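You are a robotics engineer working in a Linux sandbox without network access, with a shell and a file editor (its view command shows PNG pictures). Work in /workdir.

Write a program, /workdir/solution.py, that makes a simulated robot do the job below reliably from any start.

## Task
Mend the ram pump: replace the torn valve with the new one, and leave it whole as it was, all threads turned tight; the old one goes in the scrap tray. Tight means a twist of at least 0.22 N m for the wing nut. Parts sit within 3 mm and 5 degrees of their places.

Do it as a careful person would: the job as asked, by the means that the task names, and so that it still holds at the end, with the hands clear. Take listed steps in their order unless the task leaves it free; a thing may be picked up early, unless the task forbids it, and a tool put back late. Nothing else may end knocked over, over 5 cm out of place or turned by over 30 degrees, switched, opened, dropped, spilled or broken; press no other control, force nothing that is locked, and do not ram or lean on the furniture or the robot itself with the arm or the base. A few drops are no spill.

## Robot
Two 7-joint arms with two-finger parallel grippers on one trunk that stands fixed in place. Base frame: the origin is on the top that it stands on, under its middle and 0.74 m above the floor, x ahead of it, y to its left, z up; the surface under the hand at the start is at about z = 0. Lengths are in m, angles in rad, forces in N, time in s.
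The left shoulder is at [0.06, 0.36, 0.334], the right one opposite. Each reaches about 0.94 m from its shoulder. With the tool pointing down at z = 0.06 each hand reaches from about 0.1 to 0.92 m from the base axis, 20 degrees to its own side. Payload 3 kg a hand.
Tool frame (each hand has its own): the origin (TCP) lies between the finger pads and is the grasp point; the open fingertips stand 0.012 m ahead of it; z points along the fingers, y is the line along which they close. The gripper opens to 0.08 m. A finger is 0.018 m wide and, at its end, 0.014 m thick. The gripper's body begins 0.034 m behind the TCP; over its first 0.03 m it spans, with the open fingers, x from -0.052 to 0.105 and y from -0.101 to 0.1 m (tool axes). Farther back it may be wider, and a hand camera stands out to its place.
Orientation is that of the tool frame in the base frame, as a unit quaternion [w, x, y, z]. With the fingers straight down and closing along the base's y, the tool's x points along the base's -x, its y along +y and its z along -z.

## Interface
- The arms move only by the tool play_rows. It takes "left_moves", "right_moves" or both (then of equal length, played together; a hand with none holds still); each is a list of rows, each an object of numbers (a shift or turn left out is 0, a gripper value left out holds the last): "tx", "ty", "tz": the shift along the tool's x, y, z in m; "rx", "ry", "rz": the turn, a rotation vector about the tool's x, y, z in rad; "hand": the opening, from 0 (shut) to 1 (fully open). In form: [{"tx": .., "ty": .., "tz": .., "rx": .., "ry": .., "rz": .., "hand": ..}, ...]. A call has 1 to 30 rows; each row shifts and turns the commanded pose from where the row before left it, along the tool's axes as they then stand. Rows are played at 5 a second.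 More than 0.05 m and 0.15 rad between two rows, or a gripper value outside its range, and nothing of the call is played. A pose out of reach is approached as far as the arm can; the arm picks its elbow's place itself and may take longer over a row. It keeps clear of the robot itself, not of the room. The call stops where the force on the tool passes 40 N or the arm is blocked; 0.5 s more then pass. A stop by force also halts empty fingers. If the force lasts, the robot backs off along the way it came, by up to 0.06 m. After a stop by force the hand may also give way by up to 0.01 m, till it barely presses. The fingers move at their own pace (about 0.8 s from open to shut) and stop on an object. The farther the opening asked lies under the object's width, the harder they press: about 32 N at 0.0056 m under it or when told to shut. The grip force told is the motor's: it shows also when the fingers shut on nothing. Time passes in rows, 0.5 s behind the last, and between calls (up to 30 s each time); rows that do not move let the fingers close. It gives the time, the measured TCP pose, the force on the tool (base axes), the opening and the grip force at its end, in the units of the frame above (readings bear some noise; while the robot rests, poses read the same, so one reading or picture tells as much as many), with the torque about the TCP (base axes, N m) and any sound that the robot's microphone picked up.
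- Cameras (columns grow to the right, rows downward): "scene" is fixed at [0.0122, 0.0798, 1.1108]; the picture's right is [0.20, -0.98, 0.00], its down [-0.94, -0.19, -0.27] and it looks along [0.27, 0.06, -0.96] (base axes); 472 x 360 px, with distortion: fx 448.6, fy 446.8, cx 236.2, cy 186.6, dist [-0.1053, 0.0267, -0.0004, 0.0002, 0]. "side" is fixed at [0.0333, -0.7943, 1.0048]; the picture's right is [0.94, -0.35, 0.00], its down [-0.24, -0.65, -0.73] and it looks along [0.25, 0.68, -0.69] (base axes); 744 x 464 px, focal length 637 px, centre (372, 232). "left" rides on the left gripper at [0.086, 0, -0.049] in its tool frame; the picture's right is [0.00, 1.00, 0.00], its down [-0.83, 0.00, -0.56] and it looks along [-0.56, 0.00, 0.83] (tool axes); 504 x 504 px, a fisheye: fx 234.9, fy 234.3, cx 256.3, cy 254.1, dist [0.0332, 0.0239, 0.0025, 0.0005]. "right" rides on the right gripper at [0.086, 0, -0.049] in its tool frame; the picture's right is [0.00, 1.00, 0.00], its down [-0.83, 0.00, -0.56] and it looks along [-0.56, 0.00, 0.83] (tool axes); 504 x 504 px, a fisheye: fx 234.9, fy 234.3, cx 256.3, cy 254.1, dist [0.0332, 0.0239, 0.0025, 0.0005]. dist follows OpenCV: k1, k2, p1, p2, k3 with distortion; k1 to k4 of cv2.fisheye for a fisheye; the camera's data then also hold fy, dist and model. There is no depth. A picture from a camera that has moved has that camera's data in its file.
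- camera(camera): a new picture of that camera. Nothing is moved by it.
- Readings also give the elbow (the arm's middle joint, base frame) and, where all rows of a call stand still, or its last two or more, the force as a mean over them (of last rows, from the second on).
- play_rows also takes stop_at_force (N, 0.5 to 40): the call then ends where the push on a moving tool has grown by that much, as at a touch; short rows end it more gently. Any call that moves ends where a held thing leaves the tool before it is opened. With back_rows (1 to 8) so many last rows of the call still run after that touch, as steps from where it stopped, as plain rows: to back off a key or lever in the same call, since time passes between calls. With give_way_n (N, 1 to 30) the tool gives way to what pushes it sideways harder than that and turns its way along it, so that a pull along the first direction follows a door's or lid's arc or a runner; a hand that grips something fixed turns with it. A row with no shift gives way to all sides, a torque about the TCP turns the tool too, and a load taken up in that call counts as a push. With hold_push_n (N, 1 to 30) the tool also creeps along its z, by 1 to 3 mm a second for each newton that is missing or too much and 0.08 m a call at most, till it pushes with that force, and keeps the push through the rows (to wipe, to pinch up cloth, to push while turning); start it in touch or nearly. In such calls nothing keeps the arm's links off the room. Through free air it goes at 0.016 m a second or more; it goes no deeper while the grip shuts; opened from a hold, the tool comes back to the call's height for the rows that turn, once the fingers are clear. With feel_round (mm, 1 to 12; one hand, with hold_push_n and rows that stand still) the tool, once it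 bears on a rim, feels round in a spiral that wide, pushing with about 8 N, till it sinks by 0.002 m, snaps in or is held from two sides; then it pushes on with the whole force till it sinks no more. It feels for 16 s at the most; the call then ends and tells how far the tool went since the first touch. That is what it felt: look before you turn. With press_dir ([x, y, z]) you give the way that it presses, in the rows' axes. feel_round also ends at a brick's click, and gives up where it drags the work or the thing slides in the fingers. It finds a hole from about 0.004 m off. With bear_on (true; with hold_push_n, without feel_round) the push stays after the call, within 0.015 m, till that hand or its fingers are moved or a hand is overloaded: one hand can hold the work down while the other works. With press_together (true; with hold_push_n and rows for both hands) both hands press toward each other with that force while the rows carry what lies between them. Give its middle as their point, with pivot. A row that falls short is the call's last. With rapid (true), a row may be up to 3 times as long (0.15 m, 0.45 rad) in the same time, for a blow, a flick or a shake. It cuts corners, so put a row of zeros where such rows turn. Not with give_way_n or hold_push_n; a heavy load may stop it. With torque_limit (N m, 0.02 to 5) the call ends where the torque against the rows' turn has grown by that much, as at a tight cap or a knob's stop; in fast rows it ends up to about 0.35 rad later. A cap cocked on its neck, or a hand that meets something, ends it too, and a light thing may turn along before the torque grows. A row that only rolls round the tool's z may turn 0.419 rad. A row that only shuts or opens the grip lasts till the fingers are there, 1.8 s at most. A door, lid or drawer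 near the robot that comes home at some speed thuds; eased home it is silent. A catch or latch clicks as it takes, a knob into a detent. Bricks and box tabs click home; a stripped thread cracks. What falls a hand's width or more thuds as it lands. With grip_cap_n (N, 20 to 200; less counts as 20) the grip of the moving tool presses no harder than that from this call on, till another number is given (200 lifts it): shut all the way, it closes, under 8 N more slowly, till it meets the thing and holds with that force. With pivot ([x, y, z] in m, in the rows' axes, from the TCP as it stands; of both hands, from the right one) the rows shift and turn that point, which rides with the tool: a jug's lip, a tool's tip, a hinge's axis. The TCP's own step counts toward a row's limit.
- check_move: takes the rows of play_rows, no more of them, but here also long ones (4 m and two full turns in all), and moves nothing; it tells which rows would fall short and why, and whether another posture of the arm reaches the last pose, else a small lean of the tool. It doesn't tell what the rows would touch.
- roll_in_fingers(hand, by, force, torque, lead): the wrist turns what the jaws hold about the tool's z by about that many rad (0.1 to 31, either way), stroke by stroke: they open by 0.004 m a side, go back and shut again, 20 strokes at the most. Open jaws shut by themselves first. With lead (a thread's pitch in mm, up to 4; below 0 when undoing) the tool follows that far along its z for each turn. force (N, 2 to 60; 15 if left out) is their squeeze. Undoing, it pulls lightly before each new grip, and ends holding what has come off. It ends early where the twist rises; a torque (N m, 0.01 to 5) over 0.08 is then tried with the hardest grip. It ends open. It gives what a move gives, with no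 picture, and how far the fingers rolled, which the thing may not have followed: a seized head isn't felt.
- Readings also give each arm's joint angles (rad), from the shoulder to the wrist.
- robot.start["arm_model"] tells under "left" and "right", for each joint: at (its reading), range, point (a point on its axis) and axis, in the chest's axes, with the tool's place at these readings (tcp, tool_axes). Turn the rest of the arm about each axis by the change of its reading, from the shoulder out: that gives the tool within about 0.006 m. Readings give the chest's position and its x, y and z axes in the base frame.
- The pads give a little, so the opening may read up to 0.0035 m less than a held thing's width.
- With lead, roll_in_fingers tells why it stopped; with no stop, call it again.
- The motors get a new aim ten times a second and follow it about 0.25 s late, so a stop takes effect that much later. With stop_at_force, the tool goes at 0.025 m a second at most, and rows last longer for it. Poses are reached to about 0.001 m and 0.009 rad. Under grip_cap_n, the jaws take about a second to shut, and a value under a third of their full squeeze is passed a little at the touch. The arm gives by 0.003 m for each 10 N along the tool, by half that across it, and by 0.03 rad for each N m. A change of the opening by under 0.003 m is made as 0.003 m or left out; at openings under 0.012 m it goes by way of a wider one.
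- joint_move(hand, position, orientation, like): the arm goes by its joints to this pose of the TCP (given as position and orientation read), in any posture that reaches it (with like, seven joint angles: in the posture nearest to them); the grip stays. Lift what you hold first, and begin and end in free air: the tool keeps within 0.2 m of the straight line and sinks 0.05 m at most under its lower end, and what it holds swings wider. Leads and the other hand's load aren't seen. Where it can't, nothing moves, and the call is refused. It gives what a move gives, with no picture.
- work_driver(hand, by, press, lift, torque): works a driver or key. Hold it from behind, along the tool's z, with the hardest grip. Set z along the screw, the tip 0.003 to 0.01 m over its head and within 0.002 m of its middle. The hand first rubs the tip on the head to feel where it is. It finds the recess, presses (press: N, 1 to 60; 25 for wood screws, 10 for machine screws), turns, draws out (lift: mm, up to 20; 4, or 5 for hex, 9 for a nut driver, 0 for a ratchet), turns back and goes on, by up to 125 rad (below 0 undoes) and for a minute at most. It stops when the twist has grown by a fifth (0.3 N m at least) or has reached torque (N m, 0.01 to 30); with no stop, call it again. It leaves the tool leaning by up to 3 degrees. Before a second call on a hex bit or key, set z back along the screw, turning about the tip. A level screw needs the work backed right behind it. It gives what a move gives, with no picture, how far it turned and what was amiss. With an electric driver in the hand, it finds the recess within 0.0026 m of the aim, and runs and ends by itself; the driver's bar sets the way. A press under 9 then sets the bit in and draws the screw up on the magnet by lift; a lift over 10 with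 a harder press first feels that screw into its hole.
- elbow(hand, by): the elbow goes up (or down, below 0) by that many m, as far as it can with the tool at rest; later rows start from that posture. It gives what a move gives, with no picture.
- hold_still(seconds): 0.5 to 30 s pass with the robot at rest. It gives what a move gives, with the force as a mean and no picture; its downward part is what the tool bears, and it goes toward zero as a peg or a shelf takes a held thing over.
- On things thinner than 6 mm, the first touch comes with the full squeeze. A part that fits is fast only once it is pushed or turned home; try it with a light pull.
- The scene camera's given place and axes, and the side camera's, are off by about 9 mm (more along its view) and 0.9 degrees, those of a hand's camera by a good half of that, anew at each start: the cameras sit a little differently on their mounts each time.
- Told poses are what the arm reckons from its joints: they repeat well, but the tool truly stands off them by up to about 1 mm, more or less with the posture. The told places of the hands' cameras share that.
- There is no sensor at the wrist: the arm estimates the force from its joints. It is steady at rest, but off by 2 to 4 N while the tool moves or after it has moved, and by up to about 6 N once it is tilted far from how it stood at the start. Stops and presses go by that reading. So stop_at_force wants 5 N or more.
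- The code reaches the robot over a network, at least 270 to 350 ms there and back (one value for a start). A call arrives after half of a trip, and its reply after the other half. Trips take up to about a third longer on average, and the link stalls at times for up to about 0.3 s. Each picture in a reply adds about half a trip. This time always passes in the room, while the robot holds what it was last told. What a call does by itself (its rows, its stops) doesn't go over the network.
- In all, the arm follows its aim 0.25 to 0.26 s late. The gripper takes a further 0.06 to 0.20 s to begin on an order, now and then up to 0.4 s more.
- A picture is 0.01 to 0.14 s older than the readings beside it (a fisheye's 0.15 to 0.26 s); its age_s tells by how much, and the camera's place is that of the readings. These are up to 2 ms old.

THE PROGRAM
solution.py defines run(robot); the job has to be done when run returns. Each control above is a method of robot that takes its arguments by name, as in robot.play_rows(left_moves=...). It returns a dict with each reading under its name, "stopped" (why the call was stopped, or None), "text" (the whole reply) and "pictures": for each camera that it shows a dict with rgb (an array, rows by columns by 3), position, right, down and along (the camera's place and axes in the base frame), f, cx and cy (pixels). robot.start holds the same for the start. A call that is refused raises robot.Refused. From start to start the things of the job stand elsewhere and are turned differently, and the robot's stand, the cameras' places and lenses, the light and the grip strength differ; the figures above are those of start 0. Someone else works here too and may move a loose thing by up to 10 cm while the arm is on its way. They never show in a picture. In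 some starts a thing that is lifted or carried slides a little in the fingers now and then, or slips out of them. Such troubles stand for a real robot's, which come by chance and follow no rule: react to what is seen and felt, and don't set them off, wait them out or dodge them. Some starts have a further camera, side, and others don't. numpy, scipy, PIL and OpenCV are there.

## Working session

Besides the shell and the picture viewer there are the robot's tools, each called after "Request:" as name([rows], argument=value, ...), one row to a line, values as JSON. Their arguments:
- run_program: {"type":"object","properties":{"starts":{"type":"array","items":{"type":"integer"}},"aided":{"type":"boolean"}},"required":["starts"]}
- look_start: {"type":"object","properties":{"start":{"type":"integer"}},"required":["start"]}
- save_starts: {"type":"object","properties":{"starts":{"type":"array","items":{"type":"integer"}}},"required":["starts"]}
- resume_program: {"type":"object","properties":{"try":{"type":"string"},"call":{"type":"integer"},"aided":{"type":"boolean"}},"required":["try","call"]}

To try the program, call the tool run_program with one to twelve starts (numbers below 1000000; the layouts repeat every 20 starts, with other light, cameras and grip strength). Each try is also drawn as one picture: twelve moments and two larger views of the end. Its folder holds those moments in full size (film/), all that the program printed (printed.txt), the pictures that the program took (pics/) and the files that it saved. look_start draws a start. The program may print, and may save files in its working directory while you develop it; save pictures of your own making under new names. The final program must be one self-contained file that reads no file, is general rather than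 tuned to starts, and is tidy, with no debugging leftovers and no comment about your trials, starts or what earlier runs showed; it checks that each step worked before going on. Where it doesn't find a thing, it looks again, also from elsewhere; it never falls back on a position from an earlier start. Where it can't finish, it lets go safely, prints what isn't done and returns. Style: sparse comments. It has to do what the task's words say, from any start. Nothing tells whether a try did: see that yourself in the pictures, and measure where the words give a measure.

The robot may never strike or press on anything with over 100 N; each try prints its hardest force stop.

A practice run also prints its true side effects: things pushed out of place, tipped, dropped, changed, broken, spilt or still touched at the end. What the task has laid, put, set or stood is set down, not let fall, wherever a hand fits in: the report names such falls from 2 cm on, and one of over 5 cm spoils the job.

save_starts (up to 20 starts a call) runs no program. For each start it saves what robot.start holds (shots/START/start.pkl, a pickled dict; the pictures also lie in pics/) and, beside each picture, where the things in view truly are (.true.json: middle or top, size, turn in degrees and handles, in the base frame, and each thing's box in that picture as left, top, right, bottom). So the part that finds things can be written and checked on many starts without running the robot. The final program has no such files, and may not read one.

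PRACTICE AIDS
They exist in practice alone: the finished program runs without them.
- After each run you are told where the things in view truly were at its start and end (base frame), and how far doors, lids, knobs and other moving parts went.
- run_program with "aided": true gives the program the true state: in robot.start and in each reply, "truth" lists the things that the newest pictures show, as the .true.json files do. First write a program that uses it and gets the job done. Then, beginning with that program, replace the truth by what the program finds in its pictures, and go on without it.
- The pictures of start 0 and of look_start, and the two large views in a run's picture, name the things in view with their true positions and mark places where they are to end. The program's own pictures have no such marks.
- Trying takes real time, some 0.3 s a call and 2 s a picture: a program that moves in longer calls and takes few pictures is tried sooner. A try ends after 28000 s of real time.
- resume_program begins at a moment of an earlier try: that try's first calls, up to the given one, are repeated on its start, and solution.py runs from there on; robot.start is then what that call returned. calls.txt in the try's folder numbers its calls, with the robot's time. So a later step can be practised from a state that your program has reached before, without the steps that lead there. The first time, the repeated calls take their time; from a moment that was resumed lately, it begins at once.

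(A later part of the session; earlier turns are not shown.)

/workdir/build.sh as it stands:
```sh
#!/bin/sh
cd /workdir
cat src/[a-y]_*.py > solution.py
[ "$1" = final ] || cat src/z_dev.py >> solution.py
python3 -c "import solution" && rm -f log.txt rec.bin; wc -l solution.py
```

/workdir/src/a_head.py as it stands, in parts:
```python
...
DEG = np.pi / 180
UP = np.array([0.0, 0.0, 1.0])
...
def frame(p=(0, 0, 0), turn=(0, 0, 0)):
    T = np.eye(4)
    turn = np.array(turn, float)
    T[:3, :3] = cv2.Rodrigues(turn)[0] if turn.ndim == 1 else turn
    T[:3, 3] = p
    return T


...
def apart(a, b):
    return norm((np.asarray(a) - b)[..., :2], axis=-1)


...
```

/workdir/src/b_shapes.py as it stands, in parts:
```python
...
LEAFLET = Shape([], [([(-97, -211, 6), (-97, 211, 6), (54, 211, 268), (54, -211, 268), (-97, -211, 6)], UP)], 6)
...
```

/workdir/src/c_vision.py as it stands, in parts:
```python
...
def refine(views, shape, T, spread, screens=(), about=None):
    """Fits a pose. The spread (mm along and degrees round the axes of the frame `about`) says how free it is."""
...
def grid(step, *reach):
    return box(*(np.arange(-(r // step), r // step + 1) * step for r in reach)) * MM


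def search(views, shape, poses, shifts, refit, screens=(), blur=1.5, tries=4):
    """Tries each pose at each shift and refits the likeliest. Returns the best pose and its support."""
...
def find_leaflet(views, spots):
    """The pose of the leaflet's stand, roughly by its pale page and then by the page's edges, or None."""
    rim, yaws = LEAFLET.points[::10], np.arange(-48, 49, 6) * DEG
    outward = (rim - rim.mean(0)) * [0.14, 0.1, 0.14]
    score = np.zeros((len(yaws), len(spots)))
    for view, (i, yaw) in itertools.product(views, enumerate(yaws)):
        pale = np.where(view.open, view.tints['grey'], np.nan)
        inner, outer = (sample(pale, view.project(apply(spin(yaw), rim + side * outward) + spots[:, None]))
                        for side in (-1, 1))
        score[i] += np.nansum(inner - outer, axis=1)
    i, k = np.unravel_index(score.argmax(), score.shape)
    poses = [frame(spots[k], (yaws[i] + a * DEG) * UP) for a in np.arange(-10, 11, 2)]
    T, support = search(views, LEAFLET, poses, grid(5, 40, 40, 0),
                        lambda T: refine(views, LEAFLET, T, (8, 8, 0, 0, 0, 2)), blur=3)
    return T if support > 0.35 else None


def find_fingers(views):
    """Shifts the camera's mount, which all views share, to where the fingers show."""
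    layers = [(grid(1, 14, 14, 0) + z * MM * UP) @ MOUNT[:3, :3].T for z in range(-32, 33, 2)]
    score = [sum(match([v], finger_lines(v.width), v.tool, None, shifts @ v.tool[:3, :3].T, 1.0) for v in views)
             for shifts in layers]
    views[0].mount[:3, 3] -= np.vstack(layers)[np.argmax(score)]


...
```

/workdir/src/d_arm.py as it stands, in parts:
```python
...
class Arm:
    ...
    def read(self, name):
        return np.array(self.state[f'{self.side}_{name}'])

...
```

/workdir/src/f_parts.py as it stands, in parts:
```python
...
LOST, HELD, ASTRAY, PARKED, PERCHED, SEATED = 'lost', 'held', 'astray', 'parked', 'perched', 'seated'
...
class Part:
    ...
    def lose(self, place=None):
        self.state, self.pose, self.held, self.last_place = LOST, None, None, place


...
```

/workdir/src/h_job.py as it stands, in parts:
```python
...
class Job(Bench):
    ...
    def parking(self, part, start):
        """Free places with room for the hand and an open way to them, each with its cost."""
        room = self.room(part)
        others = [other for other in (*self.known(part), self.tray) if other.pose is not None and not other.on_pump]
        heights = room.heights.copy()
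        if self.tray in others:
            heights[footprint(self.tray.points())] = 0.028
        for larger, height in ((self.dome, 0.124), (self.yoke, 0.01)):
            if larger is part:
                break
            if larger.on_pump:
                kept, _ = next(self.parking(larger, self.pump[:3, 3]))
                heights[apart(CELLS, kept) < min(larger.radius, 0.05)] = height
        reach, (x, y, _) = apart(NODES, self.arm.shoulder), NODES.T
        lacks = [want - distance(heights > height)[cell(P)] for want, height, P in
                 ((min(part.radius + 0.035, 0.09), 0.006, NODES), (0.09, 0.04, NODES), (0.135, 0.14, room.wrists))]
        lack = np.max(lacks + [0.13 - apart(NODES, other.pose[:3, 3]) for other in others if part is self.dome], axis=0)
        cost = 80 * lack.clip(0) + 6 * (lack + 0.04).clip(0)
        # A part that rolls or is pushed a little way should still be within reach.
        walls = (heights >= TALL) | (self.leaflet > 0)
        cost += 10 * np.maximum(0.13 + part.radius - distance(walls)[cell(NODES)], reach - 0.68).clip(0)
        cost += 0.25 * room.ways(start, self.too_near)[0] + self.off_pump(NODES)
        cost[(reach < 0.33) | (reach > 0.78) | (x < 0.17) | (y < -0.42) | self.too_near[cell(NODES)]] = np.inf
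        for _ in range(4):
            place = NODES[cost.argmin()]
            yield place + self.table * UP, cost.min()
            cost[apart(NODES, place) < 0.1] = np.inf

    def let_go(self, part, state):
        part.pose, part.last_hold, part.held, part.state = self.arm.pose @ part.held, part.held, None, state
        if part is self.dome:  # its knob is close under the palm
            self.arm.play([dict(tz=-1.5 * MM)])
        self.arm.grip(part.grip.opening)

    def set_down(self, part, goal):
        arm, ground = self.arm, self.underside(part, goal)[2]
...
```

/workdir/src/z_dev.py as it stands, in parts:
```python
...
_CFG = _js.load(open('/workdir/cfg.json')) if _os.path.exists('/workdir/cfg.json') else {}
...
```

```bash
cd /workdir && awk '$1>=470 && $1<=735' runs/066_start353/log.txt | grep -v "close_on\|see_nut" | sed 's/stopped in row [0-9]* (right hand): //; s/; the commanded.*|/ |/' | tr -s ' ' | cut -c1-165 | head -70
```

```text
 473 683 check_hold held(-0.7 0.2 19.6 lean 0.0 -0.3) q0.71 alt 0.71 held(-0.8 0.3 18.9 lean 2.0 -0.3) ok w10.2 TRUE-est [ 0.8 -0.4 0.4] tilt 0/0
 473 683 J [ 82 17 25 293 -90 5 -11]
 473 683 > fit new valve
 476 688 . {} z125.9 F [0.8, -0.9, 1.1] Mz 0.05 w 0.0 the held thing left the tool
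 476 688 !! TROUBLE in lower_home : a move was stopped: the held thing left the tool | q0.71 tool (133.0 -39.9 125.9 y-79 t179.7) w 0.0 [ 60 -25 88 293 48 42 -75]
 476 688 > recover 
 478 690 J [ 69 -44 79 291 54 61 -79]
 478 690 > hunt new valve
 482 695 !! MOVED new valve [132. -74. 36.] [156. -20. 12.]
 494 709 locate False q0.19 at (145.1 -25.7 15.2 y-165 t119.2) TRUE-est [1.7 3.2 2.1] tilt 120/119
 527 746 locate True q0.70 at (163.6 -15.2 17.1 y30 t120.1) TRUE-est [0.2 0.5 0.3] tilt 120/120
 527 746 hunt (163.6 -15.2 17.1 y30 t120.1) astray TRUE-est [0.2 0.5 0.3] tilt 120/120
 527 746 J [ 79 -31 48 281 25 62 -305]
 527 746 > pick_up new valve
 528 746 choose [162.1 -16.2 16.1 0. -0. 0. 34.1] open 54 db 2.0
 534 759 confirm new valve q0.73 TRUE-est [0.2 0.5 0.3] tilt 120/120
 537 762 confirm new valve q0.74 TRUE-est [-0.1 0.4 0.3] tilt 120/120
 538 767 . {'stop_at_force': 8} z17.1 F [1.2, 0.1, 1.8] Mz 0.24 w 0.0541 
 546 775 check_hold held(-1.7 0.0 -0.9 lean 120.1 -0.0) q0.21 alt 0.33 held(-4.7 0.1 8.1 lean 79.8 -0.1) CROOKED w23.0 TRUE-est [-0.2 0.7 0.7] tilt 120/120
 546 775 J [-84 -39 237 271 111 30 -12]
 546 775 > fit new valve
 546 775 > park new valve
 548 775 choose [180. -41.8 19. 20.8 -12. 0. 60. ] open 54 db 1.5
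 549 775 choose [180. -41.8 16.5 0. -0. 0. 60. ] open 54 db 8.5
 555 783 check_hold held(-1.7 0.0 -0.9 lean 120.1 -0.0) q0.21 alt 0.32 held(-6.0 0.1 9.4 lean 68.9 -0.2) CROOKED w23.0 TRUE-est [0. 0.2 0.8] tilt 120/120
 556 786 . {'stop_at_force': 6} z22.0 F [-0.2, 0.3, 0.8] Mz 0.29 w 0.023 
 557 788 . {'stop_at_force': 6} z16.2 F [0.6, 0.0, 0.6] Mz 0.25 w 0.023 stopped in row 8 TOUCH
 559 791 park None
 559 791 J [-67 -27 211 282 90 28 -47]
 559 791 > hunt new valve
 562 797 !! UNWIND [ 41 -56 12 228 6 141 51] None
 578 816 locate True q0.72 at (179.7 -40.4 17.3 y60 t120.6) TRUE-est [0.2 0.4 0.3] tilt 120/121
 578 816 hunt (179.7 -40.4 17.3 y60 t120.6) astray TRUE-est [0.2 0.4 0.3] tilt 120/121
 578 816 J [ 128 -21 -9 292 -4 43 -284]
 578 816 > pick_up new valve
 579 816 choose [178.8 -41.8 18.2 12.8 -7.7 0. 58.9] open 54 db 1.9
 585 828 confirm new valve q0.69 TRUE-est [-0.2 -0.2 0.3] tilt 120/121
 588 831 confirm new valve q0.70 TRUE-est [-0.4 -0.2 0.3] tilt 120/121
 589 836 . {'stop_at_force': 8} z17.2 F [1.2, -1.2, 1.1] Mz 0.26 w 0.0541 
 595 843 check_hold held(-1.6 -0.0 1.2 lean 105.8 0.1) q0.26 alt 0.30 held(-2.2 0.2 7.7 lean 58.5 0.1) CROOKED w23.0 TRUE-est [-0.3 -0.6 0.3] tilt 120/121
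 595 843 J [ 10 40 81 271 -203 27 184]
 595 843 > fit new valve
 595 843 > park new valve
 600 843 choose [ 555. -410.7 19.3 0. 0. -0. 120. ] open 36 db 0.4
 613 843 choose [466.9 163.1 19.3 0. -0. 0. 90. ] open 36 db 0.4
 614 843 choose [466.8 163.1 16.4 36.8 36.8 -0. -45. ] open 54 db 7.1
 617 857 !! TROUBLE in park : the arm fell short of its way | q0.30 tool (246.2 -54.4 112.4 y-157 t157.8) w 0.023 [ 130 28 -70 265 -177 -56 206]
 617 857 > recover 
 618 858 . {'stop_at_force': 15} z117.9 F [1.3, 0.0, -1.5] Mz -0.04 w 0.023 
 620 859 check_hold held(-1.6 -0.0 1.2 lean 105.8 0.1) q0.30 alt 0.33 held(-10.0 0.5 9.3 lean 104.5 0.3) CROOKED w23.0 TRUE-est [-1.1 -0.1 0.5] tilt 107/107
 620 859 J [ 131 26 -72 265 -179 -56 206]
 620 859 > fit new valve
 620 859 > park new valve
 649 859 choose [ 560. -405. 18.4 -0. -15. 0. -0.1] open 54 db 1.9
 650 859 choose [ 559.8 -405. 18.2 0. -15. 0. 0. ] open 54 db 9.1
 652 859 !! TROUBLE in park : the arm finds no way | q0.33 tool (245.6 -55.9 117.8 y-156 t157.6) w 0.023 [ 131 26 -72 265 -179 -56 206]
 652 859 > recover 
 653 874 . {'stop_at_force': 15} z123.0 F [0.3, -0.4, -0.8] Mz -0.06 w 0.023 
 655 875 check_hold held(-1.6 -0.0 1.2 lean 105.8 0.1) q0.26 alt 0.28 held(-10.4 0.1 9.3 lean 104.9 -0.2) CROOKED w23.0 TRUE-est [-0.7 -0.5 0.5] tilt 107/108
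 655 875 J [ 133 25 -74 266 -180 -56 207]
 655 875 > fit new valve
 655 875 > park new valve
 694 875 choose [ 558.1 -405. 18.4 7.5 -13. 0. 29.9] open 54 db 1.9
 695 875 choose [ 558. -405.1 18.2 7.5 -13. 0. 30. ] open 54 db 9.1
 700 899 check_hold held(-1.6 -0.0 1.2 lean 105.8 0.1) q0.28 alt 0.28 held(-1.9 0.2 1.2 lean 107.0 0.3) CROOKED w23.0 TRUE-est [-0.5 -0.3 0.8] tilt 120/121
 701 902 . {'stop_at_force': 6} z21.7 F [0.5, 0.4, 0.7] Mz 0.1 w 0.023 
 702 905 . {'stop_at_force': 6} z18.1 F [0.6, -0.4, 2.0] Mz 0.13 w 0.023 stopped in row 8 TOUCH
 704 907 park None
 704 907 J [ 3 60 -36 202 -225 -50 158]
 704 907 > hunt new valve
```

```bash
cd /workdir && python3 - <<'E'
s=open('src/c_vision.py').read()
a=s.index("    i, k = np.unravel_index(score.argmax(), score.shape)\n    poses = [frame(spots[k]"); b=s.index('def find_fingers')
s=s[:a]+'''    for _ in range(4):
        i, k = np.unravel_index(score.argmax(), score.shape)
        poses = [frame(spots[k], (yaws[i] + a * DEG) * UP) for a in np.arange(-10, 11, 2)]
        T, support = search(views, LEAFLET, poses, grid(5, 40, 40, 0),
                            lambda T: refine(views, LEAFLET, T, (8, 8, 0, 0, 0, 2)), blur=3)
        if support > 0.35:
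            return T
        score[:, apart(spots, spots[k]) < 0.1] = -np.inf
    return None


'''+s[b:]
open('src/c_vision.py','w').write(s)
E
ls runs/066_start387 | grep state | sort -t_ -k2 -n | head -4
cat > then2.py <<'E'
if _CFG['case'] == 'lost': self.nuts[1].lose(np.array([0.45, -0.3, self.table]))
if _CFG['case'] == 'locked':
    for k, q in enumerate(self.nuts): q.pose, q.state = frame((0.5, -0.3 + 0.1 * k, self.table)), PARKED
E
echo '{"troubles":6,"last":4,"state":"/workdir/runs/066_start387/state_68.pkl","then":"/workdir/then2.py","case":"lost"}' > cfg.json; ./build.sh
```

```text
state_68.pkl
state_204.pkl
state_217.pkl
state_344.pkl
1824 solution.py
```

Request:
resume_program(try="066_start387", call=68, aided=true)

```text
start 387: the program ran to its end; ended at 418 s after 224 calls; force stops 0; side effects: none; picture: runs/067_start387/film.png
truly, at the start (base frame, m): new valve middle [0.2, -0.044, 0.011], turned 165.0 degrees; air dome middle [0.27, 0.22, 0.132], turned -90.0 degrees; yoke bar middle [0.27, 0.22, 0.187], turned -90.0 degrees; wing nut middle [0.27, 0.275, 0.202], turned -90.0 degrees; wing nut middle [0.27, 0.165, 0.202], turned -90.0 degrees; ram scrap top [0.354, -0.147, 0.004], turned -68.0 degrees; leaflet middle [0.49, 0.451, 0.133], turned -104.0 degrees
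truly, at the end (base frame, m): new valve middle [0.2, -0.044, 0.011], turned 165.0 degrees; air dome middle [0.27, 0.22, 0.132], turned -90.0 degrees; yoke bar middle [0.27, 0.22, 0.187], turned -90.0 degrees; wing nut middle [0.18, 0.029, 0.011], turned -180.0 degrees; wing nut middle [0.27, 0.165, 0.202], turned -90.0 degrees; ram scrap top [0.354, -0.147, 0.004], turned -68.0 degrees; tin oiler middle [0.4, 0.02, 0.088], turned -86.0 degrees; scrap tray middle [0.354, -0.147, 0.014], turned -68.0 degrees
```

```bash
cd /workdir && grep -v "close_on\|see_nut\| J " runs/067_start387/log.txt | tr -s ' ' | cut -c1-150 | head -30; echo '{"troubles":6,"last":9,"state":"/workdir/runs/066_start387/state_68.pkl","then":"/workdir/then2.py","case":"locked"}' > cfg.json
```

```text
 68 0 > hunt wing nut
 84 116 locate False q0.01 at (475.9 -295.7 7.1 y-174 t51.9) TRUE-est [-200.1 454.8 188.5] tilt 0/52
 115 161 chart_leaflet q0.77 (488.9 450.8 0.3 y-13 t0.0)
 132 184 locate False q0.11 at (19.0 47.4 7.0 y-11 t91.2) TRUE-est [253. 127.9 195.2] tilt 0/91
 148 210 locate True q0.60 at (269.7 275.3 191.7 y90 t0.7) TRUE-est [ 0.4 -0.2 -0.2] tilt 0/1
 148 210 hunt (269.7 275.3 191.7 y90 t0.7) perched TRUE-est [ 0.4 -0.2 -0.2] tilt 0/1
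 148 210 > take_off wing nut
 158 232 . {'torque_limit': 1.5} z207.2 F [-1.1, -1.1, 2.4] Mz -0.04 w 0.016 
 161 236 wrench False y179.4 h-0.03
 234 336 is_free False F[ 0.1 0.2 -4. ]
 244 349 is_free False F[-3.2 -1.6 -7. ]
 255 364 is_free False F[ 3.1 2.6 -6.3]
 264 377 is_free False F[-0.5 0.9 -5.6]
 276 393 is_free True F[-0.5 -1. -0.8]
 279 396 check_hold held(-0.0 -0.2 14.7 lean 0.2 0.2) q0.63 alt 0.63 held(-1.6 -0.1 15.4 lean 1.7 0.1) ok w39.3 TRUE-est [ 0.7 -0.2 -1.3] tilt 1/0
 279 396 > park wing nut
 280 396 choose [179.8 30. 15. -0.2 0.2 0. 90. ] open 56 db 5.7
 286 408 check_hold held(-0.1 -0.2 14.7 lean 0.2 0.2) q0.67 alt 0.69 held(-3.2 -0.2 16.9 lean 2.2 0.1) ok w39.3 TRUE-est [ 0.1 -0.3 -0.4] tilt 1/0
 287 412 . {'stop_at_force': 6} z18.5 F [-0.7, -0.9, -1.2] Mz -0.04 w 0.0393 
 288 414 . {'stop_at_force': 6} z15.5 F [-1.4, -1.2, -0.1] Mz -0.1 w 0.0393 stopped in row 6 TOUCH
 292 417 confirm wing nut q0.64 TRUE-est [-0.3 -1. 0.2] tilt 0/0
 292 417 park (180.3 30.0 0.3 y0 t0.0)
 292 417 STOPPED by harness
 292 417 END cpu 23
```

Request:
resume_program(try="066_start387", call=68, aided=true)

```text
start 387: the program ran to its end; ended at 573 s after 350 calls; force stops 1, the hardest at 40 N; side effects: none; picture: runs/068_start387/film.png
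truly, at the start (base frame, m): new valve middle [0.2, -0.044, 0.011], turned 165.0 degrees; air dome middle [0.27, 0.22, 0.132], turned -90.0 degrees; yoke bar middle [0.27, 0.22, 0.187], turned -90.0 degrees; wing nut middle [0.27, 0.275, 0.202], turned -90.0 degrees; wing nut middle [0.27, 0.165, 0.202], turned -90.0 degrees; ram scrap top [0.354, -0.147, 0.004], turned -68.0 degrees; leaflet middle [0.49, 0.451, 0.133], turned -104.0 degrees
truly, at the end (base frame, m): new valve middle [0.2, -0.044, 0.011], turned 165.0 degrees; air dome middle [0.27, 0.22, 0.132], turned -90.0 degrees; yoke bar middle [0.27, 0.22, 0.187], turned -90.0 degrees; wing nut middle [0.18, 0.03, 0.011], turned 179.0 degrees; wing nut middle [0.419, -0.255, 0.011], turned 148.0 degrees; ram scrap top [0.354, -0.147, 0.004], turned -68.0 degrees; scrap tray middle [0.354, -0.147, 0.014], turned -68.0 degrees; tin oiler middle [0.4, 0.02, 0.088], turned -86.0 degrees
```

```bash
cd /workdir && grep -v "close_on\|see_nut\| J " runs/068_start387/log.txt | tr -s ' ' | cut -c1-170 | head -40
```

```text
 68 0 > take_off yoke
 75 110 . {'stop_at_force': 8} z195.8 F [-0.7, -0.6, 0.1] Mz 0.07 w 0.05 
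 80 116 . {} z196.7 F [0.1, -1.8, -0.9] Mz 0.09 w 0.0298 stopped in row 6 (right hand): the force on the tool passed its limit at 40 N (the readings are from after the st
 80 116 !! TROUBLE in take_off : a move was stopped: stopped in row 6 (right hand): the force on the tool passed its limit at 40 N (the readings are from after the | q0.0
 80 116 > recover 
 81 117 . {'stop_at_force': 15} z196.7 F [-0.4, -1.9, -0.3] Mz -0.01 w 0.0298 stopped in row 3 TOUCH
 83 120 > hunt yoke
 99 138 seen_on_pump True q0.56
 99 138 hunt (269.4 220.2 182.4 y-90 t0.8) seated TRUE-est [ 0.6 -0.2 -0.4] tilt 0/1
 99 138 > hunt wing nut
 115 156 seen_on_pump True q0.66
 115 156 hunt (269.2 165.2 192.4 y-90 t1.1) seated TRUE-est [ 0.6 -0.2 -0.9] tilt 0/1
 115 156 > hunt wing nut
 131 175 seen_on_pump True q0.65
 131 175 hunt (269.4 275.2 192.5 y-90 t0.7) seated TRUE-est [ 0.5 -0.2 -1. ] tilt 0/1
 131 175 > take_off wing nut
 141 191 . {'torque_limit': 1.5} z207.5 F [0.5, 0.0, -0.8] Mz -0.02 w 0.016 
 144 195 wrench False y-0.4 h0.54
 221 297 is_free False F[ 2.4 4. -5.4]
 232 312 is_free False F[-1. -4.6 -5.5]
 242 326 is_free False F[ 0. 1.4 -6.7]
 252 340 is_free False F[ 1.2 -2.7 -2.4]
 263 355 is_free True F[ 0.1 -1. -0.2]
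 266 359 check_hold held(-0.3 -0.1 30.3 lean 0.7 -0.3) q0.07 alt 0.67 held(-0.6 -0.1 30.6 lean 0.4 -0.4) CROOKED w38.8 TRUE-est [ 0.6 -0.1 -0.2] tilt 0/1
 266 359 > park wing nut
 267 359 choose [180. 30. 15.3 0. -0. 0. 89.6] open 56 db 0.0
 268 359 choose [179.8 30.1 30.6 -0.7 -0.3 0. 90. ] open 56 db 5.7
 275 373 check_hold held(-0.4 0.0 30.3 lean 0.8 -0.3) q0.68 alt 0.70 held(-2.0 -0.2 31.4 lean 3.3 -0.4) CROOKED w38.8 TRUE-est [ 0.4 -1.1 -0.8] tilt 0/0
 276 376 . {'stop_at_force': 6} z34.1 F [-0.9, -0.6, -0.9] Mz 0.13 w 0.0 stopped in row 9 (right hand): the held thing left the tool
 277 378 . {'stop_at_force': 6} z33.8 F [-1.0, -1.1, -0.2] Mz 0.14 w 0.0 stopped in row 4 TOUCH
 278 379 . {'stop_at_force': 6} z33.8 F [-0.9, -0.5, -0.3] Mz 0.13 w 0.0 stopped in row 4 TOUCH
 282 383 confirm wing nut q0.64 TRUE-est [ 0.2 -0.3 0.2] tilt 0/0
 282 383 park (179.8 30.3 0.3 y179 t0.0)
 282 383 > take_off wing nut
 292 399 . {'torque_limit': 1.5} z207.8 F [-0.7, -1.1, 0.1] Mz -0.11 w 0.016 
 295 403 wrench False y0.8 h0.44
 364 496 is_free False F[-1.9 1.6 -7.7]
 373 509 is_free False F[-0.4 2.3 -7.9]
 382 521 is_free False F[-1.9 1.7 -7. ]
 391 534 is_free False F[-0.5 0.5 -6.1]
```

```bash
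cd /workdir && echo '{"troubles":20,"last":120}' > cfg.json && ./build.sh final && awk 'length>120' solution.py | head; grep -n "open(\|pickle\|truth" solution.py | head; wc -l solution.py; cp solution.py final_v9.py; python -c "import ast;ast.parse(open('solution.py').read())" && echo ok
```

```text
1699 solution.py
1699 solution.py
ok
```

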